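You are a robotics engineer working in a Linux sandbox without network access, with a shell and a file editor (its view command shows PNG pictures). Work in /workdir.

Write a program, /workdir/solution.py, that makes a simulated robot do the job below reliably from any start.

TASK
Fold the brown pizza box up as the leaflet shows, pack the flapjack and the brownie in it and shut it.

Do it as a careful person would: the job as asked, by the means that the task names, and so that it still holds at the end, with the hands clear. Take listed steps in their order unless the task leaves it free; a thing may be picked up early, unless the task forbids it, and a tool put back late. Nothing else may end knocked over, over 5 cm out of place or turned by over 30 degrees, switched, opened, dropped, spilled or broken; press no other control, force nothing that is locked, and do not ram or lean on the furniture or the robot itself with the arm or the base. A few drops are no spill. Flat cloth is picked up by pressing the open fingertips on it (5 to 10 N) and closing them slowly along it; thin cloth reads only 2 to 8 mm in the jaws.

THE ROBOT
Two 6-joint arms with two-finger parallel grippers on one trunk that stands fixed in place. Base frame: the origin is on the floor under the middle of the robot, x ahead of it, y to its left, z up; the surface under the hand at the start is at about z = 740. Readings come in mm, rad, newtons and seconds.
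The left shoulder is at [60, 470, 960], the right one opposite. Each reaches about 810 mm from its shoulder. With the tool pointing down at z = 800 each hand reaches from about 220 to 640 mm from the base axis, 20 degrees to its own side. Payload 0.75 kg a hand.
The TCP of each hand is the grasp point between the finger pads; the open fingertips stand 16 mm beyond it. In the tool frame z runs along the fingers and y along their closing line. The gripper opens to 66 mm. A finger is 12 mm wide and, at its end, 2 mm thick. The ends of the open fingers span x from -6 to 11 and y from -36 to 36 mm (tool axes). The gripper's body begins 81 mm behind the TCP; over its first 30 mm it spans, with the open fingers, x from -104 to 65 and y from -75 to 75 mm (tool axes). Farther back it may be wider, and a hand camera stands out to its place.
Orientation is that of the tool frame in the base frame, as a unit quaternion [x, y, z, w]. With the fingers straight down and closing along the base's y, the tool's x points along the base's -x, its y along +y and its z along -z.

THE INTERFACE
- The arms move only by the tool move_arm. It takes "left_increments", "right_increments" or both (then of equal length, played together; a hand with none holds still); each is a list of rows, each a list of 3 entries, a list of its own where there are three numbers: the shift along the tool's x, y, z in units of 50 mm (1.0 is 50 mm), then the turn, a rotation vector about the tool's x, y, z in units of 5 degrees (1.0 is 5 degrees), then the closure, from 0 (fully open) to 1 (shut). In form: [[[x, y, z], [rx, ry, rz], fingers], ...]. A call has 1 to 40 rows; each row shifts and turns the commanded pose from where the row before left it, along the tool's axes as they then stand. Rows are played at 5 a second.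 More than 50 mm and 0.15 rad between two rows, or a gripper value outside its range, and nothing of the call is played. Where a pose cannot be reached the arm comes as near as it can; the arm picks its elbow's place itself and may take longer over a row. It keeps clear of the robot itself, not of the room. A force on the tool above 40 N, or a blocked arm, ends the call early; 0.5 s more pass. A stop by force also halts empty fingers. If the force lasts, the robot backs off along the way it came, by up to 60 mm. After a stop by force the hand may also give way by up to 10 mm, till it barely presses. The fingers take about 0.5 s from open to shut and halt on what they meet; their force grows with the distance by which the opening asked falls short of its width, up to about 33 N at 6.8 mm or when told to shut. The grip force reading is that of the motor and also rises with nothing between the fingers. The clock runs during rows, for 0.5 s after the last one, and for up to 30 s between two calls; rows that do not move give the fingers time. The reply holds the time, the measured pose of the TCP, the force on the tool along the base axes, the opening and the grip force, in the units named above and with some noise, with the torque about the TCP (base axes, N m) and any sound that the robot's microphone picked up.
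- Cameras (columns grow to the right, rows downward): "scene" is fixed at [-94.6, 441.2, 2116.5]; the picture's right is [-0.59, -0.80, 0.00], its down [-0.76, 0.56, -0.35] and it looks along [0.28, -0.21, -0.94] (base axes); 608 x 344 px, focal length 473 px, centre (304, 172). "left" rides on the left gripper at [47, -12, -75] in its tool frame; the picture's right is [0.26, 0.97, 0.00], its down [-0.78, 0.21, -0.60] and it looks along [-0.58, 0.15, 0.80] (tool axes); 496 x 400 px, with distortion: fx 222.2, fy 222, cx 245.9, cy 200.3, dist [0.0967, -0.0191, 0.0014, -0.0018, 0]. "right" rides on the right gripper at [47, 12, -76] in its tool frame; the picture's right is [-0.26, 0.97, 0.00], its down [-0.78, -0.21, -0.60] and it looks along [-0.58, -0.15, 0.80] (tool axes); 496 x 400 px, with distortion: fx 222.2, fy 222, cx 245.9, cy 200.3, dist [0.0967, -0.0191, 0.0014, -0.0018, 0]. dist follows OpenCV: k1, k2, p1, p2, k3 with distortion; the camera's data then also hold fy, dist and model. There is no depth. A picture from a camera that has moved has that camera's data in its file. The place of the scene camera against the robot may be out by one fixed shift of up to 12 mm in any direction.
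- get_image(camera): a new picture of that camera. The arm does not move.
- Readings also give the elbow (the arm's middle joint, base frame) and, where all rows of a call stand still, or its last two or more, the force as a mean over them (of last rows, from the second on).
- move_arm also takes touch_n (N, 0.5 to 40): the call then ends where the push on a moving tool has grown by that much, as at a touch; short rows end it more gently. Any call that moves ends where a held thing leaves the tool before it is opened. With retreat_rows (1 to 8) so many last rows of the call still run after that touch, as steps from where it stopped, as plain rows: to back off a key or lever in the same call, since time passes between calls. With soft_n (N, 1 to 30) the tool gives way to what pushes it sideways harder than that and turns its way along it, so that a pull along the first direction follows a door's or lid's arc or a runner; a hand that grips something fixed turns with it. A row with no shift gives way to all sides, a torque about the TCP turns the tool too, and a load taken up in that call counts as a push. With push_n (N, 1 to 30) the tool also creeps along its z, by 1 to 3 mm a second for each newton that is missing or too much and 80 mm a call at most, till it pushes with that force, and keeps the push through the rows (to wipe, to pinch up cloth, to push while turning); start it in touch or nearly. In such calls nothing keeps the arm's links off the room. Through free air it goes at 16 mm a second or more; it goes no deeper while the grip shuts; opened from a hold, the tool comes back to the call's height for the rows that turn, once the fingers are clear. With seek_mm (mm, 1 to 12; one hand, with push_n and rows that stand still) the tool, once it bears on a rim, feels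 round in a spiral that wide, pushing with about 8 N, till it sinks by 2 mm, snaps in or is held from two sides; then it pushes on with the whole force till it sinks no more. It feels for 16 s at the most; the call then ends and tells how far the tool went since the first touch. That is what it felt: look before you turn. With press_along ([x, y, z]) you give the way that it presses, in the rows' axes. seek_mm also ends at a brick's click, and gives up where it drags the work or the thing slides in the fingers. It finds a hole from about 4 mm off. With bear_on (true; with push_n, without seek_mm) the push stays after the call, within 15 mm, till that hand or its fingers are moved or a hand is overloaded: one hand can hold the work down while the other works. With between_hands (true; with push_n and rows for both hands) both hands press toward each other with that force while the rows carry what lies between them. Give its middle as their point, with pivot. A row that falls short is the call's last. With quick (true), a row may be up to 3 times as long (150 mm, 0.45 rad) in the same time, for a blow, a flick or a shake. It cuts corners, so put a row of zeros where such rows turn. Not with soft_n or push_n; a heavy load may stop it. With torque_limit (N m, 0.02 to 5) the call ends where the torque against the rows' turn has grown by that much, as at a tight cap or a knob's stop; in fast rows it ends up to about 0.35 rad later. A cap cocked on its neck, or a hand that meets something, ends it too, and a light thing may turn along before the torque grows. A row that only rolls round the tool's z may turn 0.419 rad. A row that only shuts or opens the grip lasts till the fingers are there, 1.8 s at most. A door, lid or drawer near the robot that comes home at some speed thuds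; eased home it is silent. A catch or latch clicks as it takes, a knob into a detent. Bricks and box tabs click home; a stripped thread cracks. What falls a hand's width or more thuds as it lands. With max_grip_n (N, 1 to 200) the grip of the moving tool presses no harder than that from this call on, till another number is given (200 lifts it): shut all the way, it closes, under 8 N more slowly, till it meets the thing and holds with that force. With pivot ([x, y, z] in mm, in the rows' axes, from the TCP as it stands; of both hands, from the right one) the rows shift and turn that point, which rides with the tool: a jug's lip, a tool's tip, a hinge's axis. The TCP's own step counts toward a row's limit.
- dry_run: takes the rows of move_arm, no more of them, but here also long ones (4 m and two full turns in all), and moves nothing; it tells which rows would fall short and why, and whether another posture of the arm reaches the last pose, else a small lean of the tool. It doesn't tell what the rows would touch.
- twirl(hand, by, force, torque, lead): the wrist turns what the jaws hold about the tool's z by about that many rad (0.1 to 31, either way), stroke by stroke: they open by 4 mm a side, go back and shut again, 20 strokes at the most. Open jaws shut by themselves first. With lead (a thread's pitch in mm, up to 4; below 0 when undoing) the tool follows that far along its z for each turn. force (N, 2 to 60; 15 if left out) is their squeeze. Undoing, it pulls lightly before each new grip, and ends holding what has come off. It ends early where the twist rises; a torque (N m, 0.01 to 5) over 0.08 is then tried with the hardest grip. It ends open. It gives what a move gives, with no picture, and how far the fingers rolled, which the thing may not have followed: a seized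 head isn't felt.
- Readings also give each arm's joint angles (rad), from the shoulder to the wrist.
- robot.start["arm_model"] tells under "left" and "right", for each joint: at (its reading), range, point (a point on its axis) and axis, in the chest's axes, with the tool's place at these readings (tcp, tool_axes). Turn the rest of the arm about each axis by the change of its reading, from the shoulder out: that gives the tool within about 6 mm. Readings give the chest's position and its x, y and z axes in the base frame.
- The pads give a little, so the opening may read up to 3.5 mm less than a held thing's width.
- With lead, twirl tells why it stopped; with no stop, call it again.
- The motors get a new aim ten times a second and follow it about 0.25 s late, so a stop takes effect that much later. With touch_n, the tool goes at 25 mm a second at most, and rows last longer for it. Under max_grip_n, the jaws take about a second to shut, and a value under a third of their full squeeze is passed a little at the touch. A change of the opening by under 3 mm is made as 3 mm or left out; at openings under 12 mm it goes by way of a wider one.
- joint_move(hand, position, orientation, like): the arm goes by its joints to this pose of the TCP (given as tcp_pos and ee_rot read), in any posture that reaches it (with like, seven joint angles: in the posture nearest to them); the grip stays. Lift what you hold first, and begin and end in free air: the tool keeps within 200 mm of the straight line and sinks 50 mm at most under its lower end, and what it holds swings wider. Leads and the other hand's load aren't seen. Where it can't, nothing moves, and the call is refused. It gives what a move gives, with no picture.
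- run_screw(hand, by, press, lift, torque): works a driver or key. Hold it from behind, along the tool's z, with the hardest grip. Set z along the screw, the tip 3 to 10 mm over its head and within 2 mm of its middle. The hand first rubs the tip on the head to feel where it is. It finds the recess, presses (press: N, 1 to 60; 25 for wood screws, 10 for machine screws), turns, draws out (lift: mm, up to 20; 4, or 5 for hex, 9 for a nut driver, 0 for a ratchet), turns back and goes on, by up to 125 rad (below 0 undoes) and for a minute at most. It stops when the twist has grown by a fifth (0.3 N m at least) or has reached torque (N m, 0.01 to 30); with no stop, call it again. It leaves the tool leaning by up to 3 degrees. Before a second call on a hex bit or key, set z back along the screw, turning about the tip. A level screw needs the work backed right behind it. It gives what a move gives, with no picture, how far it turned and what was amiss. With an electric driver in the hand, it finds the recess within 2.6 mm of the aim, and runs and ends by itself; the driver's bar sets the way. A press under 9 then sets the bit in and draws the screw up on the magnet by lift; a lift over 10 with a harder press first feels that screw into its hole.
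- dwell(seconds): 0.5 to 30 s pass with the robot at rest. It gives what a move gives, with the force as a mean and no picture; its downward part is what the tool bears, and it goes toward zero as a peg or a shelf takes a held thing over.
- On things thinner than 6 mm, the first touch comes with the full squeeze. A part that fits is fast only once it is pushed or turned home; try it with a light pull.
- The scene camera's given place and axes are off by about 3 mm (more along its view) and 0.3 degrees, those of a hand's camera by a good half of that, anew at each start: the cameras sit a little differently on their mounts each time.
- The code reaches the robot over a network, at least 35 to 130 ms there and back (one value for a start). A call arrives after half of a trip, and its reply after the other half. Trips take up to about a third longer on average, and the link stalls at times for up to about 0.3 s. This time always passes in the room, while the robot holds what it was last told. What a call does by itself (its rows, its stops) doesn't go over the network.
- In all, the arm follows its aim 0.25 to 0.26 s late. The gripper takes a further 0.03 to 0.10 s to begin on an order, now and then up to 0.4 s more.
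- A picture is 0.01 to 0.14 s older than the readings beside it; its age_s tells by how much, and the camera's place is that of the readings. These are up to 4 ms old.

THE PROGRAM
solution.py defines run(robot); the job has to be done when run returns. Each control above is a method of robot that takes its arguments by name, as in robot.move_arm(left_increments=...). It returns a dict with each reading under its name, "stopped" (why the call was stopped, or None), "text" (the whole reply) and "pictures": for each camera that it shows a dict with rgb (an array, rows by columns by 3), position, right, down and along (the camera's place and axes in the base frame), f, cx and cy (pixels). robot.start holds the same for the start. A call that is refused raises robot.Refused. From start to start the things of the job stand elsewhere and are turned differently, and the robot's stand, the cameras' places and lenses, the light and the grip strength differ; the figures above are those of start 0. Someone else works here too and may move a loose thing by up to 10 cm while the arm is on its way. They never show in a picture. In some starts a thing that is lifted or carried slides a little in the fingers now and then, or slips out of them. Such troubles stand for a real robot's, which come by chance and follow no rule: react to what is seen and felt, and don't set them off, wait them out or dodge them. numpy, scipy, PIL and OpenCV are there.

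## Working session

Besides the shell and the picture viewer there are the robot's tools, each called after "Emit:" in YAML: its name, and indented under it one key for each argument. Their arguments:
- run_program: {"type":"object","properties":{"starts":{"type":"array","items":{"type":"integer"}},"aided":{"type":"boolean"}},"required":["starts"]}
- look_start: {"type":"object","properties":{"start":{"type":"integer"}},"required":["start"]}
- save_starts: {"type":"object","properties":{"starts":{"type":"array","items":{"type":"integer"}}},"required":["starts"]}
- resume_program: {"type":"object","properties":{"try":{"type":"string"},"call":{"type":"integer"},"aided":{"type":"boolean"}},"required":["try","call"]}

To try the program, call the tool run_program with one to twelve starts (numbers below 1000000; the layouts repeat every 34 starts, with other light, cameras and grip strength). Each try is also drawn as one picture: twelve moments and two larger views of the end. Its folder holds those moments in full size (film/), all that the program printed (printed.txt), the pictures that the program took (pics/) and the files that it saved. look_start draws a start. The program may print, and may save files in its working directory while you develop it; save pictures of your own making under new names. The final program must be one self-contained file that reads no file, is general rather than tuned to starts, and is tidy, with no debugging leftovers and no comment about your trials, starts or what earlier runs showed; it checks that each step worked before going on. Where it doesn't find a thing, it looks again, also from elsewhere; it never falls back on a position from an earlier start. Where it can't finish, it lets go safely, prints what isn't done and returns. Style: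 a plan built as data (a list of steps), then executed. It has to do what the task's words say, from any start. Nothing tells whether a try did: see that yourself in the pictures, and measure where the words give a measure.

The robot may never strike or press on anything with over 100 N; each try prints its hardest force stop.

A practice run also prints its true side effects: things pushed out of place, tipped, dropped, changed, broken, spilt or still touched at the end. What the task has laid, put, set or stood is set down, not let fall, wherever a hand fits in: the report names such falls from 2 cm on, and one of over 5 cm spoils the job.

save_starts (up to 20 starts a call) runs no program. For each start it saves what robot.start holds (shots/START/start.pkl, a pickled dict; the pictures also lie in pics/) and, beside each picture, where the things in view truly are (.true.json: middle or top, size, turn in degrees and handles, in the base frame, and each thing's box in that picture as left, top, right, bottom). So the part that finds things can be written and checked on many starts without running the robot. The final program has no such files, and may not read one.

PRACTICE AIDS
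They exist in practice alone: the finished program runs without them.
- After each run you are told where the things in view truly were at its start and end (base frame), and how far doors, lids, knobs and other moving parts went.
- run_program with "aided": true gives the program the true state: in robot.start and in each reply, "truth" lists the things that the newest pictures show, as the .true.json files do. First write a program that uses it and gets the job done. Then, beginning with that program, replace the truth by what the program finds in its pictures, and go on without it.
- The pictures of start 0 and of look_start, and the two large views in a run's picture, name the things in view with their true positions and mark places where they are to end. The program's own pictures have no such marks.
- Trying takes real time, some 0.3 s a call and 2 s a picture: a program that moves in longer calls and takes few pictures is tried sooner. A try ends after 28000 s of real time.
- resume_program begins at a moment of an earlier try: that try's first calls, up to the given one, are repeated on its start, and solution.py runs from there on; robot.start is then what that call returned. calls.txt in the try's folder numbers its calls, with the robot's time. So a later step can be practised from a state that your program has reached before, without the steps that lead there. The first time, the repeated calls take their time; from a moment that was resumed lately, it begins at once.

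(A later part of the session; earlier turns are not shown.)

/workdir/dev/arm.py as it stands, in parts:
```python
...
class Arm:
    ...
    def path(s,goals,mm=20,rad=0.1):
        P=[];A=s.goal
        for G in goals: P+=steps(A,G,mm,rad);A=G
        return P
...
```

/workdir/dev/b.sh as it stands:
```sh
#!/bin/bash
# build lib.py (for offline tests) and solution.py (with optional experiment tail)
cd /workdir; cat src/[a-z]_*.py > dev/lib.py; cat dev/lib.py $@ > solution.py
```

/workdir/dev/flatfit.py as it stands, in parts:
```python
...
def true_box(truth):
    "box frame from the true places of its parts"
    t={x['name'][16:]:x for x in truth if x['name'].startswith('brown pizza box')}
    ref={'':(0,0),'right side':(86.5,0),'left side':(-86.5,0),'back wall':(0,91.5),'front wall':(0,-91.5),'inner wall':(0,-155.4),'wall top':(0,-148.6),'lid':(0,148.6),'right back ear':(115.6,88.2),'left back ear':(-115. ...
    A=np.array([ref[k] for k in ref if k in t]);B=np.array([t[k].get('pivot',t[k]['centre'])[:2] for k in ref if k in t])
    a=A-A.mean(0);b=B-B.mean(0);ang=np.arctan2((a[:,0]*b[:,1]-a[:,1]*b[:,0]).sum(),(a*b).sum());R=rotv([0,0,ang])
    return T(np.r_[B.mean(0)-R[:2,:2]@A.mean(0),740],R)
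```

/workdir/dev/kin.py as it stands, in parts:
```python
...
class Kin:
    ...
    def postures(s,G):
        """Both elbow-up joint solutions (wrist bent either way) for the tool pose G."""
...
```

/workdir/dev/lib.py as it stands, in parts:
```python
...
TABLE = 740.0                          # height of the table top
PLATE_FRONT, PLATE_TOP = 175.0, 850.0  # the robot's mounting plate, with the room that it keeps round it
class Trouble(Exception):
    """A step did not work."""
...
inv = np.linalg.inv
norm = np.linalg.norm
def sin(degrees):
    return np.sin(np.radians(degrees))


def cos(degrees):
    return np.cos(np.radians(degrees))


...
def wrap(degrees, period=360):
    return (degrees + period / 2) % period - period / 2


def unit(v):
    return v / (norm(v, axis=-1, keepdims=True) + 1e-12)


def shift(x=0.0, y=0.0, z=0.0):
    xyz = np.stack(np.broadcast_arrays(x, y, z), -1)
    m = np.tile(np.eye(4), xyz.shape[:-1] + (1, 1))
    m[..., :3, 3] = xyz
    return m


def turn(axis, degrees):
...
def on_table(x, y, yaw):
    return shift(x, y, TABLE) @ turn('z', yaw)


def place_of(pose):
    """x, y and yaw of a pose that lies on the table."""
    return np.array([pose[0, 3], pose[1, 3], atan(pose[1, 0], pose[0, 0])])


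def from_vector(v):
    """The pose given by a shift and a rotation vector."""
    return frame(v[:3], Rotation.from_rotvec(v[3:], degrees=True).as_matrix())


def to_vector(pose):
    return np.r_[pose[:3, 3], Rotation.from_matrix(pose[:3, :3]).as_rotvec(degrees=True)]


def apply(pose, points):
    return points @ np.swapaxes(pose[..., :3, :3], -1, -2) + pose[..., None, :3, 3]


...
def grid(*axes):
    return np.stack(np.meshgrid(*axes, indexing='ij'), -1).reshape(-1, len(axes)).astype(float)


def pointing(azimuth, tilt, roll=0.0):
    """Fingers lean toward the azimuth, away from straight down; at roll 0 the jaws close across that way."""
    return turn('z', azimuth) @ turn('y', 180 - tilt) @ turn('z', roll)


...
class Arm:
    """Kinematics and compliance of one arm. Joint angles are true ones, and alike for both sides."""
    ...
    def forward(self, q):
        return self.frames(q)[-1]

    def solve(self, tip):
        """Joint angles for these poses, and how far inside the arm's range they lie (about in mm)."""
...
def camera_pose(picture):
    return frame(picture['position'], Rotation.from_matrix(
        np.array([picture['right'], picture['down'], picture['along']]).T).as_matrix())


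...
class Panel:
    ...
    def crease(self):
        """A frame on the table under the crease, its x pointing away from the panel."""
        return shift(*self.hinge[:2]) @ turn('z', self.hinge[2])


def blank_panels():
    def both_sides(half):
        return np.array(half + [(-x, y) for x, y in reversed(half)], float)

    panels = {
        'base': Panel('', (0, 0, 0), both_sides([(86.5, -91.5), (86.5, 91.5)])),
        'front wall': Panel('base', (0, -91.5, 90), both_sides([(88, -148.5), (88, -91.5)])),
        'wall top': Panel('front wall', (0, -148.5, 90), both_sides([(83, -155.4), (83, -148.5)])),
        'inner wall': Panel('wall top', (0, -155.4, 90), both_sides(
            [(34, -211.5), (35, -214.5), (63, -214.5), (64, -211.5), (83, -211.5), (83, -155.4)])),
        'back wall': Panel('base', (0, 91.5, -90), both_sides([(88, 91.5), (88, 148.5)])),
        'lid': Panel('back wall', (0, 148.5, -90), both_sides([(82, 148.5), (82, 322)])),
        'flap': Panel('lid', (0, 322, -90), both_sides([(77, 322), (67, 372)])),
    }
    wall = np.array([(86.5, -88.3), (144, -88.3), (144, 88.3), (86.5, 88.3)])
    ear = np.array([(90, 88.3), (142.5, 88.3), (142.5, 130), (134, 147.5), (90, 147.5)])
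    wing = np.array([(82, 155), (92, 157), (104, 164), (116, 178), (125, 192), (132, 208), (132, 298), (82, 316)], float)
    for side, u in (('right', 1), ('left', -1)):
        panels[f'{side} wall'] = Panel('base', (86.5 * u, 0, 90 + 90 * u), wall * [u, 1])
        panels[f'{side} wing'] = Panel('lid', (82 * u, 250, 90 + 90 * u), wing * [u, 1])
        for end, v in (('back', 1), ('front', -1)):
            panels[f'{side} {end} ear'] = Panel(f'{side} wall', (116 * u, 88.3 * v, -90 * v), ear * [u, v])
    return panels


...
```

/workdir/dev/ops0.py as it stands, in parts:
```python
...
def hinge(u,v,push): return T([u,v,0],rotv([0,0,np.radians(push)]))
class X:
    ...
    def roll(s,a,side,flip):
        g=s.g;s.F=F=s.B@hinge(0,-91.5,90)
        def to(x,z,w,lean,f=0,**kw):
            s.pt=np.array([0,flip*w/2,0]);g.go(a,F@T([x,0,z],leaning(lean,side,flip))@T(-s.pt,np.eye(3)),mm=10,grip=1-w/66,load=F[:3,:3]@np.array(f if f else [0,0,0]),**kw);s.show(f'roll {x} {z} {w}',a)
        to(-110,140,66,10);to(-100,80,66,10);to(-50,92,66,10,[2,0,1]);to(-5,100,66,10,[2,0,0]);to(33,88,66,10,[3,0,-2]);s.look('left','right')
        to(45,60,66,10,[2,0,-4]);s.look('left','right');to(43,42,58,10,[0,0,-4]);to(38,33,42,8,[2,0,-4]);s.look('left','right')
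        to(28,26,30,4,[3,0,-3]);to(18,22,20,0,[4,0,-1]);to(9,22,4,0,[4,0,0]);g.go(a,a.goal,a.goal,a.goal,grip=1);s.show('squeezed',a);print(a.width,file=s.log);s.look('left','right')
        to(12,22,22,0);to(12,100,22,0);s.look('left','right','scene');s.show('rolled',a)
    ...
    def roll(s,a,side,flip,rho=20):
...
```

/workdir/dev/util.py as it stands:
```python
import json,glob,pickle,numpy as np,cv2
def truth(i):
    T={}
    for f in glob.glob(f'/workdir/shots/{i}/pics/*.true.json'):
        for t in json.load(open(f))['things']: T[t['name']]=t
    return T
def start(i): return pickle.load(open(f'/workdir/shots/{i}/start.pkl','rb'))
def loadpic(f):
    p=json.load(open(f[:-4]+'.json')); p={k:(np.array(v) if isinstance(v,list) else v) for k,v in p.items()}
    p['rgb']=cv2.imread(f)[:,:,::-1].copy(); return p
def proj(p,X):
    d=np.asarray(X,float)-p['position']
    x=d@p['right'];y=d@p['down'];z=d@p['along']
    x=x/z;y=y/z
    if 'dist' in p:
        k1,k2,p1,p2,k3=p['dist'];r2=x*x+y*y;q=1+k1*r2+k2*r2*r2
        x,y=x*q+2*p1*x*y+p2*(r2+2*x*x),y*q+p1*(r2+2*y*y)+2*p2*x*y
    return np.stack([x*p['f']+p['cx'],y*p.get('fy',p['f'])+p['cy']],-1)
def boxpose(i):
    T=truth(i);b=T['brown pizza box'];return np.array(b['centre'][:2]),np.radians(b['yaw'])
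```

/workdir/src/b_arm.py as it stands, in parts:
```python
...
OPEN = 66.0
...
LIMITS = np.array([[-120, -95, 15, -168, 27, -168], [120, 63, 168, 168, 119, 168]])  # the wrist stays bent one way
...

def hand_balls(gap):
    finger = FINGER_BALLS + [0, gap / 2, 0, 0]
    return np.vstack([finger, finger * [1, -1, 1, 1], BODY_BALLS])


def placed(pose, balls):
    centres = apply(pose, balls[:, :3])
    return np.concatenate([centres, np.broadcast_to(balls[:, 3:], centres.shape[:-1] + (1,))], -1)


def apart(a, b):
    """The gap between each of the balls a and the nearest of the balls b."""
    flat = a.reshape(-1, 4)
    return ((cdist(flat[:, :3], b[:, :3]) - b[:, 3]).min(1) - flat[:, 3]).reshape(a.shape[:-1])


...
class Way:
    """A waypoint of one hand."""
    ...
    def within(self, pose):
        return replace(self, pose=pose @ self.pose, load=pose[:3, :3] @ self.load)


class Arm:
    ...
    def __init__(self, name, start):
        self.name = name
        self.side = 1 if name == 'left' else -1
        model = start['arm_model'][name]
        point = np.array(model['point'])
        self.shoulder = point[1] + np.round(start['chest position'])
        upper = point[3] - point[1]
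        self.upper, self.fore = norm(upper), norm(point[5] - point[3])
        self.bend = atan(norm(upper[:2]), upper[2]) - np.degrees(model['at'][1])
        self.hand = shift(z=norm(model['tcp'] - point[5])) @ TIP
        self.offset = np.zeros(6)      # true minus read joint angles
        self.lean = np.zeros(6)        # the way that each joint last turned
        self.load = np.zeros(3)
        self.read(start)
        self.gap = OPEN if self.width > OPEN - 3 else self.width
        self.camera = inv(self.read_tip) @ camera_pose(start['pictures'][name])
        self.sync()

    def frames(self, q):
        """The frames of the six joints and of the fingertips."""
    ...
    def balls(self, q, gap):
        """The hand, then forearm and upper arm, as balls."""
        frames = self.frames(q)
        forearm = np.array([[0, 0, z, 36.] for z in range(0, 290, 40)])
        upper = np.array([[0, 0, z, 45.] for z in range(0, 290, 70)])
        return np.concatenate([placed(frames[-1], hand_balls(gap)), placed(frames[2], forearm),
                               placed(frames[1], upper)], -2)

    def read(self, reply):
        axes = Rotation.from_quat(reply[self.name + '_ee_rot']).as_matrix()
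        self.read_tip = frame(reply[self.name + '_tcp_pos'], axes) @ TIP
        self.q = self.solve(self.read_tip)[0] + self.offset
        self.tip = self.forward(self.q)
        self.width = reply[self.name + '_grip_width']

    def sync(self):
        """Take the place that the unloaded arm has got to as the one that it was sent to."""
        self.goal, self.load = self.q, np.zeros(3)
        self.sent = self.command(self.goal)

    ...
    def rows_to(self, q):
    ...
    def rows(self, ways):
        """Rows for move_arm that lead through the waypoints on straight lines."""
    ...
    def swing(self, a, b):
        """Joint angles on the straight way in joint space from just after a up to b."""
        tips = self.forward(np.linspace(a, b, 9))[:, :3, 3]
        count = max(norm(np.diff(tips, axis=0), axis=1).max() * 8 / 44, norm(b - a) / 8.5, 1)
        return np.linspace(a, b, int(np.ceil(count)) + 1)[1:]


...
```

```bash
cd /workdir/src && cat > c_box.py <<'E'

# ---------------------------------------------------------------- the things
# Box frame: origin under the middle of the base, x to the right side wall, y toward the lid.

CARD = 3.0


@dataclass
class Panel:
    outline: np.ndarray                # on the flat blank
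    parent: str = ''
    hinge: tuple = (0, 0, 0)           # a point of the crease, and the way from the panel across it

    @property
    def crease(self):
        """A frame on the table under the crease, its x pointing away from the panel."""
        return shift(*self.hinge[:2]) @ turn('z', self.hinge[2])


def both_sides(half):
    return np.array(half + [(-x, y) for x, y in reversed(half)], float)


def blank_panels():
    panels = {
        'base': Panel(both_sides([(86.5, -91.5), (86.5, 91.5)])),
        'front wall': Panel(both_sides([(88, -148.5), (88, -91.5)]), 'base', (0, -91.5, 90)),
        'wall top': Panel(both_sides([(83, -155.4), (83, -148.5)]), 'front wall', (0, -148.5, 90)),
        'inner wall': Panel(both_sides([(34, -211.5), (35, -214.5), (63, -214.5), (64, -211.5), (83, -211.5),
                                        (83, -155.4)]), 'wall top', (0, -155.4, 90)),
        'back wall': Panel(both_sides([(88, 91.5), (88, 148.5)]), 'base', (0, 91.5, -90)),
        'lid': Panel(both_sides([(82, 148.5), (82, 322)]), 'back wall', (0, 148.5, -90)),
        'flap': Panel(both_sides([(77, 322), (67, 372)]), 'lid', (0, 322, -90)),
    }
    wall = np.array([(86.5, -88.3), (144, -88.3), (144, 88.3), (86.5, 88.3)])
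    ear = np.array([(90, 88.3), (142.5, 88.3), (142.5, 130), (134, 147.5), (90, 147.5)])
    wing = np.array([(82., 155), (92, 157), (104, 164), (116, 178), (125, 192), (132, 208), (132, 298), (82, 316)])
    for side, u in (('right', 1), ('left', -1)):
        panels[f'{side} wall'] = Panel(wall * [u, 1], 'base', (86.5 * u, 0, 90 + 90 * u))
        panels[f'{side} wing'] = Panel(wing * [u, 1], 'lid', (82 * u, 250, 90 + 90 * u))
        for end, v in (('back', 1), ('front', -1)):
            panels[f'{side} {end} ear'] = Panel(ear * [u, v], f'{side} wall', (86.5 * u, 88.3 * v, -90 * v))
    return panels


def rim(outline, spacing, inset=0.0):
    """Points along an outline, and the way outward at each."""
    ahead = np.roll(outline, -1, 0)
    sense = np.sign((outline[:, 0] * ahead[:, 1] - outline[:, 1] * ahead[:, 0]).sum())
    points, normals = [], []
    for a, b in zip(outline, ahead):
        length, along = norm(b - a), unit(b - a)
        if length > 3 * inset:
            for s in np.linspace(inset, length - inset, int((length - 2 * inset) / spacing + 1.5)):
                points.append(a + along * s)
                normals.append(sense * np.array([along[1], -along[0]]))
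    return np.array(points), np.array(normals)


def with_column(points, value):
    return np.c_[points, np.broadcast_to(value, len(points))]


class Shape:
    """Flat panels joined by creases. Its state is x, y, yaw and one angle for each panel."""

    def __init__(self, panels, thickness):
        self.panels, self.thickness, self.names = panels, thickness, list(panels)
        self.pivots = [p.crease @ shift(z=thickness / 2) for p in panels.values()]
        rims = [rim(p.outline, 5, 3) for p in panels.values()]
        self.rim, self.normal = np.vstack([r[0] for r in rims]), np.vstack([r[1] for r in rims])
        self.owner = np.concatenate([np.full(len(r[0]), k) for k, r in enumerate(rims)])
        self.border = [rim(p.outline, 20)[0] for p in panels.values()]

    def parts(self, state):
        """For each panel, the pose that takes it from the flat blank to its place."""
        poses = {'': on_table(state[..., 0], state[..., 1], state[..., 2])}
        for k, ((name, panel), pivot) in enumerate(zip(self.panels.items(), self.pivots)):
            poses[name] = poses[panel.parent] @ pivot @ turn('y', state[..., 3 + k]) @ inv(pivot)
        return np.stack([poses[name] for name in self.names], -3)

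    def state(self, angles, place=(0, 0, 0)):
        return np.r_[place, [angles.get(name, 0.0) for name in self.names]]

    def balls(self, state):
        points = []
        for pose, border in zip(self.parts(state), self.border):
            middle = border.mean(0)
            for scale in (1, .65, .3) if np.ptp(border, axis=0).min() > 100 else (1,):
                points.append(apply(pose, with_column(middle + scale * (border - middle), self.thickness / 2)))
        return with_column(np.vstack(points), self.thickness / 2)


BOX = Shape(blank_panels(), CARD)
BAR = Shape({'bar': Panel(both_sides([(26, -62.5), (26, 62.5)]))}, 16.0)


class Thing:
    """What is believed about one thing: its state and the covariance of that."""

    def __init__(self, shape, place):
        self.shape, self.state = shape, shape.state({}, place)
        self.cov = np.eye(len(self.state)) * 1e-6

    @property
    def pose(self):
        return on_table(*self.state[:3])

    @property
    def angles(self):
        return dict(zip(self.shape.names, self.state[3:]))

    def spread(self, name):
        k = 3 + self.shape.names.index(name)
        return np.sqrt(self.cov[k, k])

    def expect(self, index, value, spread):
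        self.state[index] = value
        self.cov[index], self.cov[:, index] = 0, 0
        self.cov[index, index] = np.square(spread)

    def expect_place(self, place, mm, degrees):
        self.expect([0, 1, 2], place, [mm, mm, degrees])

    def expect_angle(self, name, angle, spread):
        self.expect(3 + self.shape.names.index(name), angle, spread)

    def balls(self):
        return self.shape.balls(self.state)

E
cat > d_vision.py <<'E'

# ---------------------------------------------------------------- seeing

CELL = 4.0
MAP_X, MAP_Y = np.arange(-100, 1000, CELL), np.arange(-700, 900, CELL)
MAP = grid(MAP_X, MAP_Y).reshape(len(MAP_X), len(MAP_Y), 2)


class View:
    """A picture and the camera that took it."""

    def __init__(self, picture, arm=None):
        self.lens, self.arm = picture, arm
        self.read_q = arm.q - arm.offset if arm else None
        self.rgb = picture['rgb'].astype(np.float32)
        total = self.rgb.sum(2)
        self.brown = cv2.GaussianBlur((self.rgb[..., 0] - self.rgb[..., 2]) / (total + 30), (0, 0), .8)
        self.light = cv2.GaussianBlur(total / 3, (0, 0), .8)
        self.dark = .45 * np.percentile(self.light, 70)

    @property
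    def pose(self):
        if self.arm is None:
            return camera_pose(self.lens)
        return self.arm.forward(self.read_q + self.arm.offset) @ self.arm.camera

    def project(self, points, pose):
        d = apply(inv(pose), points)
        depth = np.maximum(d[..., 2], 1)
        x, y = d[..., 0] / depth, d[..., 1] / depth
        k1, k2, p1, p2, _ = self.lens.get('dist', [0] * 5)
        r2 = np.minimum(x * x + y * y, 3)
        radial, near = 1 + k1 * r2 + k2 * r2 * r2, r2 < 3
        x, y = (x * radial + near * (2 * p1 * x * y + p2 * (r2 + 2 * x * x)),
                y * radial + near * (2 * p2 * x * y + p1 * (r2 + 2 * y * y)))
        f, fy = self.lens['f'], self.lens.get('fy', self.lens['f'])
        return np.stack([x * f + self.lens['cx'], y * fy + self.lens['cy']], -1).clip(-3e4, 3e4)

    def in_the_open(self, points):
        """Which points the robot's plate does not hide."""
        eye = self.pose[:3, 3]
        crossing = points[..., 0] + (eye[0] - points[..., 0]) * (PLATE_TOP - 15 - TABLE) / max(eye[2] - TABLE, 120)
        return crossing > PLATE_FRONT - 10

    def silhouette(self, shape, state, pose):
        mask = np.zeros(self.light.shape, np.uint8)
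        for part, border in zip(shape.parts(state), shape.border):
            for z in np.linspace(0, shape.thickness, 2 + int(shape.thickness / 4)):
                corners = self.project(apply(part, with_column(border, z)), pose)
                cv2.fillPoly(mask, [np.round(corners * 16).astype(np.int32)], 1, shift=4)
        return mask

    def from_above(self, image, height=0.0):
        """The image laid out on the map of the table; not a number where it shows nothing."""
        points = with_column(MAP.reshape(-1, 2), TABLE + height)
        pixels = self.project(points, self.pose)
        pixels[~self.in_the_open(points)] = -9
        pixels = pixels.reshape(MAP.shape).astype(np.float32)
        return cv2.remap(image, pixels, None, cv2.INTER_LINEAR, borderValue=[np.nan] * 3)


def sample(image, pixels, outside=np.nan):
    return ndimage.map_coordinates(image, [pixels[..., 1], pixels[..., 0]], output=float, order=1, cval=outside)


def match_outline(view, shape, state, pose, reach):
    """Look for the step from brown to grey across the shape's silhouette, up to so many pixels off.

    Gives the points of the rim that ought to show, their panels, the way outward in the picture,
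    and the pixels where the step was found (not a number where none was).
    """
    parts = shape.parts(state)[shape.owner]

    def world(points, z):
        return apply(parts, with_column(points, z)[:, None])[:, 0]

    def pixels(points, z):
        return view.project(world(points, z), pose)

    middle = pixels(shape.rim, shape.thickness / 2)
    along = pixels(shape.rim + shape.normal[:, ::-1] * [-1, 1], shape.thickness / 2) - middle
    outward = unit(along[:, ::-1] * [-1, 1])
    facing = ((pixels(shape.rim + shape.normal, shape.thickness / 2) - middle) * outward).sum(1)
    outward *= np.sign(facing)[:, None]
    height = shape.thickness * (((pixels(shape.rim, shape.thickness) - middle) * outward).sum(1) > 0)
    at = pixels(shape.rim, height)
    covered = view.silhouette(shape, state, pose)
    shows = (abs(facing) > .12 * norm(along, axis=1)) & view.in_the_open(world(shape.rim, 0))
    for step in (2, 4):
        shows &= sample(covered, at + step * outward, 1) < .3
    shows &= (sample(view.light, at + 3 * outward, 0) > view.dark) & (sample(view.light, at - 3 * outward, 0) > 0)
    at, outward = at[shows], outward[shows]

    steps = np.arange(-reach - 3, reach + 3.1, .5)
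    line = at[:, None] + outward[:, None] * steps[:, None]
    brown, light = sample(view.brown, line), sample(view.light, line)
    clear = (brown[:, :-12] - brown[:, 12:] > .06) & (light[:, 12:] > view.dark)
    slope = np.where(clear, brown[:, 4:-8] - brown[:, 8:-4], 0)
    best, each = slope.argmax(1).clip(1, slope.shape[1] - 2), np.arange(len(at))
    before, peak, after = (slope[each, best + k] for k in (-1, 0, 1))
    found = (peak > .025) & (peak >= np.maximum(before, after))
    off = steps[6:-6][best] + .25 * (before - after) / np.minimum(before - 2 * peak + after, -1e-9)
    target = at + outward * np.where(found, off, np.nan)[:, None]
    return with_column(shape.rim, height)[shows], shape.owner[shows], outward, target


@dataclass
class Fit:
    state: np.ndarray
    cov: np.ndarray
    camera: np.ndarray
    camera_cov: np.ndarray
    hits: int                          # points of the rim that lie on an edge in the picture
    share: float                       # of all that ought to


def fit_outline(view, shape, state, cov, camera_spread, reaches):
    """The state of a thing and the pose of the camera that best explain its silhouette in a picture."""
    size, pose = len(state), view.pose
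    start = np.r_[state, np.zeros(6)]
    prior = np.diag(np.r_[np.zeros(size), np.asarray(camera_spread, float) ** -2])
    prior[:size, :size] = inv(cov)
    x, information, misses = start.copy(), prior, np.zeros(0)
    for reach in reaches:
        points, owner, outward, target = match_outline(view, shape, x[:size], pose @ from_vector(x[size:]), reach)
        found = np.isfinite(target[:, 0])
        misses = np.full(len(found), np.inf)
        if found.sum() < 8:
            break
        noise = max(.8, reach / 3)
        for _ in range(3):
            trials = x + .01 * np.vstack([np.zeros(len(x)), np.eye(len(x))])
            world = apply(shape.parts(trials[:, :size])[:, owner[found]], points[found, None])[..., 0, :]
            cameras = pose @ np.array([from_vector(v) for v in trials[:, size:]])
            errors = ((view.project(world, cameras) - target[found]) * outward[found]).sum(-1)
            slopes = (errors[1:] - errors[0]) / .01
            weights = 1 / (1 + (errors[0] / max(.6, reach / 5)) ** 2) / noise ** 2
            information = prior + (slopes * weights) @ slopes.T
            x -= np.linalg.solve(information, slopes @ (weights * errors[0]) + prior @ (x - start))
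        misses[found] = abs(errors[0])
    cov, hits = inv(information), int((misses < 1.3).sum())
    return Fit(x[:size], cov[:size, :size], pose @ from_vector(x[size:]), cov[size:, size:], hits,
               hits / max(len(misses), 1))


def brown_map(views, height=0.0):
    """For each cell of the table: toward 1 where the pictures show something brown, toward -1 where grey."""
    votes, weights = 0, 0
    for view in views:
        brown, light = view.from_above(view.brown, height), view.from_above(view.light, height)
        lit = light > view.dark
        near = lit & (norm(MAP - [400, 100], axis=-1) < 450)
        if near.sum() > 300:
            vote = np.clip((brown - np.percentile(brown[near], 20) - .085) / .03, -1, 1)
            weight = np.where(lit, 1.0, np.where(vote > .5, .7, 0))
            votes, weights = votes + np.nan_to_num(vote) * weight, weights + weight
    return (votes / (weights + .5) + np.zeros(MAP.shape[:2])).astype(np.float32)


def best_places(evidence, stencil, yaws, count, spacing):
    """The places (score, x, y, yaw) where a stencil, given for each yaw, agrees best with a map."""
    scores = np.array([cv2.filter2D(evidence, -1, stencil(yaw), borderType=cv2.BORDER_CONSTANT) for yaw in yaws])
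    places = []
    for _ in range(count):
        k, i, j = np.unravel_index(scores.argmax(), scores.shape)
        places.append((scores[k, i, j], MAP_X[i], MAP_Y[j], yaws[k]))
        alike = abs(wrap(yaws - yaws[k])) < spacing[1]
        scores[alike[:, None, None] & (norm(MAP - MAP[i, j], axis=-1) < spacing[0])] = -np.inf
    return places


def footprint_stencil(shape, angles, fringe):
    """Weights that add up to 1 over the shape as seen from above, and to -1 over a fringe round it."""
    def stencil(yaw):
        parts = shape.parts(shape.state(angles, (0, 0, yaw)))
        borders = [apply(p, with_column(b, 0))[:, 1::-1] / CELL for p, b in zip(parts, shape.border)]
        half = int(max(abs(b).max() for b in borders) + fringe / CELL + 2)
        inside = np.zeros((2 * half + 1,) * 2, np.uint8)
        for border in borders:
            cv2.fillPoly(inside, [np.round((border + half) * 16).astype(np.int32)], 1, shift=4)
        around = (ndimage.distance_transform_edt(1 - inside) <= fringe / CELL) & (inside == 0)
        return (inside / inside.sum() - around / around.sum()).astype(np.float32)
    return stencil


WIDE = (30, 30, 20, 12, 8, 5, 3, 3)
NARROW = (10, 6, 4, 3, 3)
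LOOSE = [12, 12, 12, 4, 4, 4]          # a camera's pose before the arms are calibrated


def find_blank(views):
    """The place of the flat blank, before the arms are calibrated. The first view is the scene's."""
    best = (0, None)
    for _, *place in best_places(brown_map(views), footprint_stencil(BOX, {}, 40), np.arange(-180, 180, 6.), 4, (60, 40)):
        blank = Thing(BOX, place)
        blank.expect_place(place, 25, 6)
        for view, spread in zip(views, [[7, 7, 7, .3, .3, .3]] + [LOOSE] * len(views)):
            fit = fit_outline(view, BOX, blank.state, blank.cov, spread, WIDE if view.arm else NARROW[:1] + NARROW)
            if fit.hits > 25 and fit.share > .45:
                blank.state, blank.cov = fit.state, fit.cov
            blank.hits = getattr(blank, 'hits', 0) + fit.hits * fit.share ** 2
        best = max(best, (blank.hits, blank), key=lambda b: b[0])
    return best


def calibrate(arms, views, blank):
    """Find the joint offsets and camera mounts that make all hand views agree on one flat blank."""
    spread = np.r_[np.tile([2.3] * 6 + [1.7, 1.7, 4] + [.2] * 3, 2), 30, 30, 6]
    mounts, place = [arm.camera for arm in arms], blank.state[:3].copy()
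    x = np.zeros(len(spread))

    def adopt(x):
        for arm, mount, part in zip(arms, mounts, (x[:12], x[12:24])):
            arm.offset, arm.camera = part[:6].copy(), mount @ from_vector(part[6:])
        blank.expect_place(place + x[24:], .01, .001)

    def misfits(x):
        adopt(x)
        return np.concatenate([x / spread] + [weight @ to_vector(inv(blank.pose @ seen) @ view.pose)
                                              for view, seen, weight in sights])

    for reaches in (WIDE, WIDE[2:], NARROW):
        adopt(x)
        sights = []
        for view in views:
            fit = fit_outline(view, BOX, blank.state, blank.cov, [20, 20, 20, 5, 5, 5], reaches)
            if fit.hits > 40 and fit.share > .55:
                cov = fit.camera_cov + np.diag([.4] * 3 + [.1] * 3) ** 2
                sights.append((view, inv(blank.pose) @ fit.camera, np.linalg.cholesky(inv(cov)).T))
        result = optimize.least_squares(misfits, x, loss='soft_l1', f_scale=2, x_scale=spread)
        x = result.x
    adopt(x)
    calibrate.debug = result, sights, spread
    return [sum(view.arm is arm for view, _, _ in sights) for arm in arms]

E
cd ..; dev/b.sh; cat > /tmp/a.py <<'E'
import sys,time;sys.path.insert(0,'/workdir/dev')
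import util,flatfit
from lib import *
np.set_printoptions(precision=1,suppress=True,linewidth=200)
for i in range(34):
    s=util.start(i);arms=[Arm(h,s) for h in('left','right')]
    views=[View(s['pictures']['scene'])]+[View(s['pictures'][a.name],a) for a in arms]
    t0=time.time();hits,b=find_blank(views)
    tp=place_of(flatfit.true_box(list(util.truth(i).values())))
    print(i,round(hits),b.state[:3]-tp,round(time.time()-t0,1),end=' | ' if i%3<2 else '\n')
E
python3 /tmp/a.py
```

```text
0 243 [-3.   1.8 -0.1] 1.4 | 1 368 [ 1.4 -0.5  0. ] 1.3 | 2 537 [ 0.4  4.  -0.1] 1.4
3 574 [-1.6  3.3 -0.1] 1.5 | 4 252 [-3.1  1.9  0.5] 1.2 | 5 438 [3.8 6.6 0.1] 1.3
6 369 [ 4.9 -1.9  0. ] 1.4 | 7 236 [ 7.   1.6 -0.5] 1.1 | 8 242 [ 4.  -2.4 -0. ] 1.1
9 235 [ 7.5 -3.8  0. ] 1.4 | 10 252 [1.4 5.4 0.2] 1.4 | 11 313 [2.  2.7 0.1] 1.2
12 271 [11.8 -1.5  1.6] 1.3 | 13 331 [ 0.  -1.9  0.1] 1.1 | 14 469 [ 0.6  1.2 -0.2] 1.3
15 345 [-8.4  2.3  0.4] 1.4 | 16 552 [2.7 3.5 0.2] 1.5 | 17 402 [-4.8  3.  -0.1] 1.3
18 441 [2.2 1.9 0.1] 1.3 | 19 200 [-5.7 -2.7 -0.1] 1.0 | 20 444 [4.3 2.5 0.2] 1.3
21 362 [ 2.1  1.2 -0.2] 1.1 | 22 354 [0.2 0.7 0.2] 1.3 | 23 262 [ 6.8  2.  -0.2] 1.3
24 676 [ 3.3  3.5 -0.3] 1.5 | 25 276 [ 3.3  5.8 -0.1] 1.1 | 26 502 [-0.4 -0.6  0. ] 1.4
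27 247 [ 1.5 -3.9  0.1] 1.4 | 28 589 [ 0.5  6.2 -0.3] 1.5 | 29 253 [ 5.8  4.6 -0.1] 1.3
30 393 [ 2.2 -2.3  0. ] 1.4 | 31 262 [ 1.9 -4.1  0.3] 1.1 | 32 178 [-0.4  1.   0.1] 1.0
33 439 [2.7 0.6 0.3] 1.4 | 
```

```bash
cd /workdir/src && cat > e_rig.py <<'E'

# ---------------------------------------------------------------- the room and moving about in it

LEAFLET_WIDTH, LEAFLET_HEIGHT, LEAFLET_LEAN, WALL_BEHIND = 420.0, 265.0, 27.0, 205.0


class Room:
    """Where everything is."""

    def __init__(self, shoulders):
        self.shoulders = np.array(shoulders)
        self.leaflet = None            # a frame at the middle of its lower edge, x toward the wall
        self.edges = None              # the table's near edge (x) and two ends (y) in that frame
        self.box, self.bars = None, []

    def clearance(self, balls):
        """The gap between each ball and the robot's mount, the leaflet and the wall."""
        x, y, z, r = np.moveaxis(balls, -1, 0)
        gap = np.maximum(x - PLATE_FRONT, z - PLATE_TOP)
        aside = np.hypot(x - self.shoulders[0, 0], abs(y) - abs(self.shoulders[0, 1]))
        gap = np.minimum(gap, np.maximum(aside - 95, z - self.shoulders[0, 2] - 50))
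        if self.leaflet is None:
            return np.minimum(gap, z - TABLE - LEAFLET_HEIGHT - 10) - r
        deep, along, high = np.moveaxis(apply(inv(self.leaflet), balls[..., :3]), -1, 0)
        board = np.maximum(high * sin(LEAFLET_LEAN) - deep * cos(LEAFLET_LEAN),
                           np.maximum(abs(along) - LEAFLET_WIDTH / 2, high - LEAFLET_HEIGHT))
        return np.minimum(gap, np.minimum(board - 10, WALL_BEHIND - deep)) - r

    def support(self, points):
        """How far inside the table's edges these points lie."""
        deep, along, _ = np.moveaxis(apply(inv(self.leaflet), points), -1, 0)
        near, right, left = self.edges
        return np.minimum(deep - near, np.minimum(along - right, left - along))

    def loose_balls(self):
        return np.vstack([thing.balls() for thing in [self.box] + self.bars])


class Rig:
    """Both arms, their cameras and the room."""

    def __init__(self, robot):
        self.robot = robot
        self.arms = [Arm(name, robot.start) for name in ('left', 'right')]
        self.room = Room([arm.shoulder for arm in self.arms])
        self.heard = ''

    def other(self, arm):
        return self.arms[arm is self.arms[0]]

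    def take(self, reply):
        for arm in self.arms:
            arm.read(reply)
        self.heard += ''.join(line for line in reply['text'].splitlines() if line.startswith('heard'))
        if reply['stopped']:
            for arm in self.arms:
                arm.sync()
            raise Trouble(f"stopped: {reply['stopped']}")

    def play(self, rows, **options):
        """Play a list of rows for each arm, together."""
        count = max(map(len, rows.values()))
        for arm, own in rows.items():
            while len(own) < count:
                own += arm.rows_to(arm.goal)
        for k in range(0, count, 40):
            part = {arm.name + '_increments': own[k:k + 40] for arm, own in rows.items()}
            self.take(self.robot.move_arm(**part, **options))

    def go(self, arm, ways, within=np.eye(4), **options):
        self.play({arm: arm.rows([way.within(within) for way in ways])}, **options)

    def wait(self, seconds):
        self.take(self.robot.dwell(seconds=seconds))

    def look(self, arm=None):
        name = arm.name if arm else 'scene'
        reply = self.robot.get_image(camera=name)
        self.take(reply)
        return View(reply['pictures'][name], arm)

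    def room_for(self, arm, q, gap, load=None):
        """How near the arm, and the balls that it carries, come to anything at each of these postures."""
        balls, other = arm.balls(q, gap), self.other(arm)
        if load is not None:
            balls = np.concatenate([placed(arm.forward(q), load), balls], -2)
        near = apart(balls, other.balls(other.q, other.gap)) - 10
        outer = balls[..., :-UPPER_ARM_BALLS, :]
        things = np.minimum(apart(outer, self.room.loose_balls()), outer[..., 2] - outer[..., 3] - TABLE)
        return np.minimum(near.min(-1), np.minimum(things, self.room.clearance(outer)).min(-1))

    def route(self, arm, target, load=None):
        """A clear way in joint space to the target posture."""
        def raised(q, by):
            up, slack = arm.solve(shift(z=by) @ arm.forward(q))
            return up if slack > 0 else q - [0, by / 12, 0, 0, 0, 0]

        def through(vias):
            stops = [arm.goal, *vias, target]
            return np.vstack([arm.swing(a, b) for a, b in zip(stops, stops[1:])])

        start, middle = arm.goal, (arm.goal + target) / 2
        random = np.random.default_rng(0)
        vias = [raised(middle, 60), raised(middle, 140), self.home(arm)]
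        vias += list(np.clip(raised(middle, 140) + random.normal(size=(25, 6)) * [20, 15, 20, 30, 20, 50], *LIMITS))
        options = [[]] + [[via] for via in vias[:2]] + [[raised(start, h), raised(target, h)] for h in (50, 120)]
        options += [[raised(start, h), via, raised(target, h)] for via in vias for h in (0, 80)]
        needed = min(20, self.room_for(arm, np.array([start, target]), arm.gap, load).min() - 3)
        for vias in options:
            path = through(vias)
            if self.room_for(arm, path, arm.gap, load).min() >= needed and arm.slack(path).min() > -6:
                return path
        raise Trouble(f'no clear way for the {arm.name} hand')

    def travel(self, arm, target, gap=None, load=None):
        """Bring a hand through free air to a posture."""
        arm.gap = arm.gap if gap is None else gap
        self.play({arm: [row for q in self.route(arm, target, load) for row in arm.rows_to(q)]})
        arm.sync()

    def travel_to(self, arm, pose, gap=None, load=None):
        q, slack = arm.solve(pose)
        if slack < -10:
            raise Trouble(f'the {arm.name} hand cannot reach')
        self.travel(arm, q, gap, load)

    @staticmethod
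    def home(arm):
        return np.array([-10 * arm.side, -25, 95, 0, 85, 0])

    def go_home(self, arm):
        if abs(arm.goal - self.home(arm)).max() > 5:
            self.travel(arm, self.home(arm))

    def viewpoints(self, arm, target, distances, tilts):
        """Free postures in which the hand's camera has the target in view, clear of the fingers."""
        azimuth, tilt, roll, distance = grid(range(0, 360, 30), tilts, range(0, 360, 30), distances).T
        cameras = shift(*target) @ pointing(azimuth, tilt, roll) @ shift(z=-distance) @ turn('x', -14)
        q, slack = arm.solve(cameras @ inv(arm.camera))
        q = q[slack > 10]
        return q[self.room_for(arm, q, OPEN) > 25] if len(q) else q

E
sed -i 's/^def hand_balls(gap):/FOREARM_BALLS = np.array([[0, 0, z, 36] for z in range(0, 290, 40)], float)\nUPPER_ARM_BALLS = 5\n\n\ndef hand_balls(gap):/' b_arm.py
python3 - <<'E'
p='/workdir/src/b_arm.py';s=open(p).read()
s=s.replace("float)\n\n\nFOREARM_BALLS","float)\nFOREARM_BALLS")
s=s.replace("""        forearm = np.array([[0, 0, z, 36.] for z in range(0, 290, 40)])
        upper = np.array([[0, 0, z, 45.] for z in range(0, 290, 70)])
        return np.concatenate([placed(frames[-1], hand_balls(gap)), placed(frames[2], forearm),
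""","""        upper = np.array([[0, 0, z, 45] for z in np.linspace(0, self.upper, UPPER_ARM_BALLS)])
        return np.concatenate([placed(frames[-1], hand_balls(gap)), placed(frames[2], FOREARM_BALLS),
""")
open(p,'w').write(s)
E
cat > /tmp/e.py <<'E'

import pickle
def spread_out(q, count, start):
    chosen = [q[norm(q - start, axis=1).argmin()]]
    weight = np.array([2, 2, 2, 1, 1.5, .7])
    while len(chosen) < count:
        chosen.append(q[cdist(q * weight, np.array(chosen) * weight).min(1).argmax()])
    tours = [[chosen[0], *rest] for rest in itertools.permutations(chosen[1:])]
    return min(tours, key=lambda tour: norm(np.diff(tour, axis=0), axis=1).sum())

def run(robot):
    rig=Rig(robot);room=rig.room;s=robot.start
    views=[View(s['pictures']['scene'])]+[View(s['pictures'][a.name],a) for a in rig.arms]
    hits,room.box=find_blank(views)
    rig.play({a:a.rows([Way(shift(z=max(0,TABLE+310-a.tip[2,3]))@a.tip,pace=40)]) for a in rig.arms})
    for a in rig.arms: rig.go_home(a)
    views.append(rig.look())
    target=apply(room.box.pose,np.array([[0,20,0.]]))[0]
    for a in rig.arms:
        q=rig.viewpoints(a,target,[400,470],[0,15,30,42]);print(a.name,len(q))
        for k,v in enumerate(spread_out(q,6,a.goal)):
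            try: rig.travel(a,v);print(np.round(to_vector(inv(a.forward(v))@a.tip),1))
            except Trouble as e: print(e);continue
            views.append(rig.look(a))
        rig.go_home(a)
    for v in views: v.rgb=v.brown=v.light=None
    pickle.dump([(v.lens,v.arm and v.arm.name,v.read_q) for v in views],open('views.pkl','wb'))
    pickle.dump({k:v for k,v in s.items()},open('start.pkl','wb'))
E
cd ..; dev/b.sh /tmp/e.py; cat > /tmp/a.py <<'E'
import sys,time;sys.path.insert(0,'/workdir/dev')
import util,flatfit
from lib import *
np.set_printoptions(precision=1,suppress=True,linewidth=200)
class R: pass
for i in range(0,34,3):
    r=R();r.start=util.start(i);rig=Rig(r);rig.room.box=Thing(BOX,place_of(flatfit.true_box(list(util.truth(i).values()))))
    for a in rig.arms: a.q=rig.home(a);a.sync()
    t=apply(rig.room.box.pose,np.array([[0,20,0.]]))[0];t0=time.time()
    print(i,[len(rig.viewpoints(a,t,[400,470],[0,15,30,42])) for a in rig.arms],time.time()-t0)
print(a.forward(a.q),rig.room_for(a,a.q,66))
E
python3 /tmp/a.py
```

```text
0 [161, 15] 0.1735515594482422
3 [107, 13] 0.06623363494873047
6 [130, 20] 0.07167625427246094
9 [123, 4] 0.06236982345581055
12 [68, 51] 0.06874656677246094
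15 [136, 11] 0.0693976879119873
18 [160, 3] 0.07299160957336426
21 [155, 3] 0.06914401054382324
24 [125, 0] 0.05991339683532715
27 [147, 3] 0.06586384773254395
30 [134, 22] 0.06911611557006836
33 [65, 32] 0.05694103240966797
[[  -0.9   -0.2    0.4  351.3]
 [  -0.2    1.     0.1 -418.6]
 [  -0.4    0.    -0.9 1162.1]
 [   0.     0.     0.     1. ]] 146.51549193426695
```

```bash
cd /workdir; python3 - <<'E'
p='/tmp/e.py';s=open(p).read()
s=s.replace("q=rig.viewpoints(a,target,[400,470],[0,15,30,42]);print(a.name,len(q))","""for far in (380,430,480,530,580,630):
            q=rig.viewpoints(a,target,[far,far+60],[0,15,28,40,50])
            if len(q)>60: break
        print(a.name,far,len(q))""")
s=s.replace("    for v in views: v.rgb","""    a=rig.arms[0]
    if s['truth'][0]['centre'][0]%2<5 and 0: pass
    for v in views: v.rgb""").replace("""    a=rig.arms[0]
    if s['truth'][0]['centre'][0]%2<5 and 0: pass
""","")
open(p,'w').write(s)
E
dev/b.sh /tmp/e.py
```

```text
(no output)
```

Emit:
run_program:
  starts: [24,1]

```text
start 24: the program crashed; ended at 8 s after 4 calls; force stops 0; side effects: none; picture: runs/044_start24/film.png
truly, at the start (base frame, mm): brown pizza box middle [468.0, 274.0, 741.0], turned 10.0 degrees; flapjack middle [387.0, -24.0, 748.0], turned 71.0 degrees; brown pizza box inside top [468.0, 276.0, 743.0], turned 10.0 degrees; brownie middle [613.0, -176.0, 748.0], turned 118.0 degrees; brown pizza box left side middle [355.0, 254.0, 741.0], turned to 0.0 degrees (shut 90.0, open 0.0); brown pizza box left back ear middle [334.0, 369.0, 741.0], turned to 0.0 degrees (shut 90.0, open 0.0); brown pizza box left front ear middle [376.0, 138.0, 741.0], turned to -0.0 degrees (shut 90.0, open 0.0); brown pizza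 box back wall middle [447.0, 392.0, 741.0], turned to -0.0 degrees (shut 90.0, open 0.0); brown pizza box front wall middle [490.0, 156.0, 741.0], turned to -0.0 degrees (shut 90.0, open 0.0); brown pizza box left lid wing middle [323.0, 490.0, 741.0], turned to 0.0 degrees (shut 90.0, open 0.0); brown pizza box inner wall middle [501.0, 93.0, 741.0], turned to -0.0 degrees (shut 90.0, open 0.0); brown pizza box wall top middle [496.0, 124.0, 741.0], turned to -0.0 degrees (shut 90.0, open 0.0); brown pizza box lid middle [426.0, 506.0, 741.0], turned to 0.0 degrees (shut 90.0, open 0.0); brown pizza box right side middle [582.0, 295.0, 741.0], turned to -0.0 degrees (shut 90.0, open 0.0); brown pizza box right back ear middle [561.0, 410.0, 741.0], turned to 0.0 degrees (shut 90.0, open 0.0); brown pizza box right front ear middle [603.0, 179.0, 741.0], turned to -0.0 degrees (shut 90.0, open 0.0)
truly, at the end (base frame, mm): brown pizza box middle [468.0, 274.0, 741.0], turned 10.0 degrees; flapjack middle [387.0, -24.0, 748.0], turned 71.0 degrees; brown pizza box inside top [468.0, 276.0, 743.0], turned 10.0 degrees; brownie middle [613.0, -176.0, 748.0], turned 118.0 degrees; brown pizza box left back ear middle [334.0, 369.0, 741.0], turned to 0.0 degrees (shut 90.0, open 0.0); brown pizza box left lid wing middle [323.0, 490.0, 741.0], turned to 0.0 degrees (shut 90.0, open 0.0); brown pizza box back wall middle [447.0, 392.0, 741.0], turned to -0.0 degrees (shut 90.0, open 0.0)
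truly, parts that move: brown pizza box left side turns from 90 (shut) to 0 (open) degrees: 0 at the start, 0 to 0 on the way, 0 at the end; brown pizza box left back ear turns from 90 (shut) to 0 (open) degrees: 0 at the start, 0 to 0 on the way, 0 at the end; brown pizza box left front ear turns from 90 (shut) to 0 (open) degrees: -0 at the start, -0 to -0 on the way, -0 at the end; brown pizza box back wall turns from 90 (shut) to 0 (open) degrees: -0 at the start, -0 to -0 on the way, -0 at the end; brown pizza box front wall turns from 90 (shut) to 0 (open) degrees: -0 at the start, -0 to -0 on the way, -0 at the end; brown pizza box left lid wing turns from 90 (shut) to 0 (open) degrees: 0 at the start, 0 to 0 on the way, 0 at the end; brown pizza box inner wall turns from 90 (shut) to 0 (open) degrees: -0 at the start, -0 to -0 on the way, -0 at the end; brown pizza box wall top turns from 90 (shut) to 0 (open) degrees: -0 at the start, -0 to -0 on the way, -0 at the end
Traceback (most recent call last):
  File "solution.py", line 808, in run
    views.append(rig.look())
                 ~~~~~~~~^^
  File "solution.py", line 728, in look
    self.take(reply)
    ~~~~~~~~~^^^^^^^
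  File "solution.py", line 702, in take
    arm.read(reply)
    ~~~~~~~~^^^^^^^
  File "solution.py", line 224, in read
    axes = Rotation.from_quat(reply[self.name + '_ee_rot']).as_matrix()
                              ~~~~~^^^^^^^^^^^^^^^^^^^^^^^
KeyError: 'left_ee_rot'

start 1: the program crashed; ended at 8 s after 4 calls; force stops 0; side effects: none; picture: runs/044_start1/film.png
truly, at the start (base frame, mm): brown pizza box middle [353.0, 118.0, 741.0], turned 39.0 degrees; flapjack middle [399.0, -146.0, 748.0], turned -160.0 degrees; brown pizza box inside top [352.0, 120.0, 743.0], turned 39.0 degrees; brownie middle [634.0, 119.0, 748.0], turned 34.0 degrees; brown pizza box right side middle [442.0, 191.0, 741.0], turned to -0.0 degrees (shut 90.0, open 0.0); brown pizza box right back ear middle [368.0, 282.0, 741.0], turned to 0.0 degrees (shut 90.0, open 0.0); brown pizza box back wall middle [277.0, 211.0, 741.0], turned to -0.0 degrees (shut 90.0, open 0.0); brown pizza box left front ear middle [338.0, -46.0, 741.0], turned to -0.0 degrees (shut 90.0, open 0.0); brown pizza box right front ear middle [517.0, 100.0, 741.0], turned to -0.0 degrees (shut 90.0, open 0.0); brown pizza box right lid wing middle [283.0, 369.0, 741.0], turned to 0.0 degrees (shut 90.0, open 0.0); brown pizza box left side middle [264.0, 45.0, 741.0], turned to 0.0 degrees (shut 90.0, open 0.0); brown pizza box front wall middle [429.0, 25.0, 741.0], turned to -0.0 degrees (shut 90.0, open 0.0); brown pizza box left back ear middle [190.0, 137.0, 741.0], turned to 0.0 degrees (shut 90.0, open 0.0); brown pizza box lid middle [205.0, 301.0, 741.0], turned to 0.0 degrees (shut 90.0, open 0.0); leaflet middle [513.0, 435.0, 873.0], turned -45.0 degrees; brown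 pizza box wall top middle [449.0, 0.0, 741.0], turned to -0.0 degrees (shut 90.0, open 0.0)
truly, at the end (base frame, mm): brown pizza box middle [353.0, 118.0, 741.0], turned 39.0 degrees; flapjack middle [399.0, -146.0, 748.0], turned -160.0 degrees; brown pizza box inside top [352.0, 120.0, 743.0], turned 39.0 degrees; brownie middle [634.0, 119.0, 748.0], turned 34.0 degrees; leaflet middle [513.0, 435.0, 873.0], turned -45.0 degrees; brown pizza box right lid wing middle [283.0, 369.0, 741.0], turned to 0.0 degrees (shut 90.0, open 0.0)
truly, parts that move: brown pizza box right side turns from 90 (shut) to 0 (open) degrees: -0 at the start, -0 to -0 on the way, -0 at the end; brown pizza box right back ear turns from 90 (shut) to 0 (open) degrees: 0 at the start, 0 to 0 on the way, 0 at the end; brown pizza box back wall turns from 90 (shut) to 0 (open) degrees: -0 at the start, -0 to -0 on the way, -0 at the end; brown pizza box left front ear turns from 90 (shut) to 0 (open) degrees: -0 at the start, -0 to -0 on the way, -0 at the end; brown pizza box right front ear turns from 90 (shut) to 0 (open) degrees: -0 at the start, -0 to -0 on the way, -0 at the end; brown pizza box right lid wing turns from 90 (shut) to 0 (open) degrees: 0 at the start, 0 to 0 on the way, 0 at the end; brown pizza box left side turns from 90 (shut) to 0 (open) degrees: 0 at the start, 0 to 0 on the way, 0 at the end; brown pizza box front wall turns from 90 (shut) to 0 (open) degrees: -0 at the start, -0 to -0 on the way, -0 at the end
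Traceback (most recent call last):
  File "solution.py", line 808, in run
    views.append(rig.look())
                 ~~~~~~~~^^
  File "solution.py", line 728, in look
    self.take(reply)
    ~~~~~~~~~^^^^^^^
  File "solution.py", line 702, in take
    arm.read(reply)
    ~~~~~~~~^^^^^^^
  File "solution.py", line 224, in read
    axes = Rotation.from_quat(reply[self.name + '_ee_rot']).as_matrix()
                              ~~~~~^^^^^^^^^^^^^^^^^^^^^^^
KeyError: 'left_ee_rot'
```

```bash
cd /workdir; python3 - <<'E'
import re
def sub(p,a,b):
    s=open(p).read();assert a in s,(p,a);open(p,'w').write(s.replace(a,b))
sub('src/e_rig.py',"""        reply = self.robot.get_image(camera=name)
        self.take(reply)
        return View(reply['pictures'][name], arm)""","""        return View(self.robot.get_image(camera=name)['pictures'][name], arm)""")
sub('src/d_vision.py',"self.read_q = arm.q - arm.offset if arm else None","self.read_q = arm.solve(camera_pose(picture) @ inv(arm.mount))[0] if arm else None")
sub('src/b_arm.py',"self.camera = inv(self.read_tip) @ camera_pose(start['pictures'][name])","self.mount = inv(self.read_tip) @ camera_pose(start['pictures'][name])   # as the robot takes it to be\n        self.camera = self.mount       # as it is found to be")
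sub('src/d_vision.py',"mounts, place = [arm.camera for arm in arms], blank.state[:3].copy()","place = blank.state[:3].copy()")
sub('src/d_vision.py',"""        for arm, mount, part in zip(arms, mounts, (x[:12], x[12:24])):
            arm.offset, arm.camera = part[:6].copy(), mount @ from_vector(part[6:])""","""        for arm, part in zip(arms, (x[:12], x[12:24])):
            arm.offset, arm.camera = part[:6].copy(), arm.mount @ from_vector(part[6:])""")
E
cat > dev/sub.py <<'E'
def sub(p,a,b):
    p=p if p.startswith('/') else '/workdir/src/'+p
    s=open(p).read();assert s.count(a)==1,(p,s.count(a),a);open(p,'w').write(s.replace(a,b))
E
dev/b.sh /tmp/e.py
```

```text
(no output)
```

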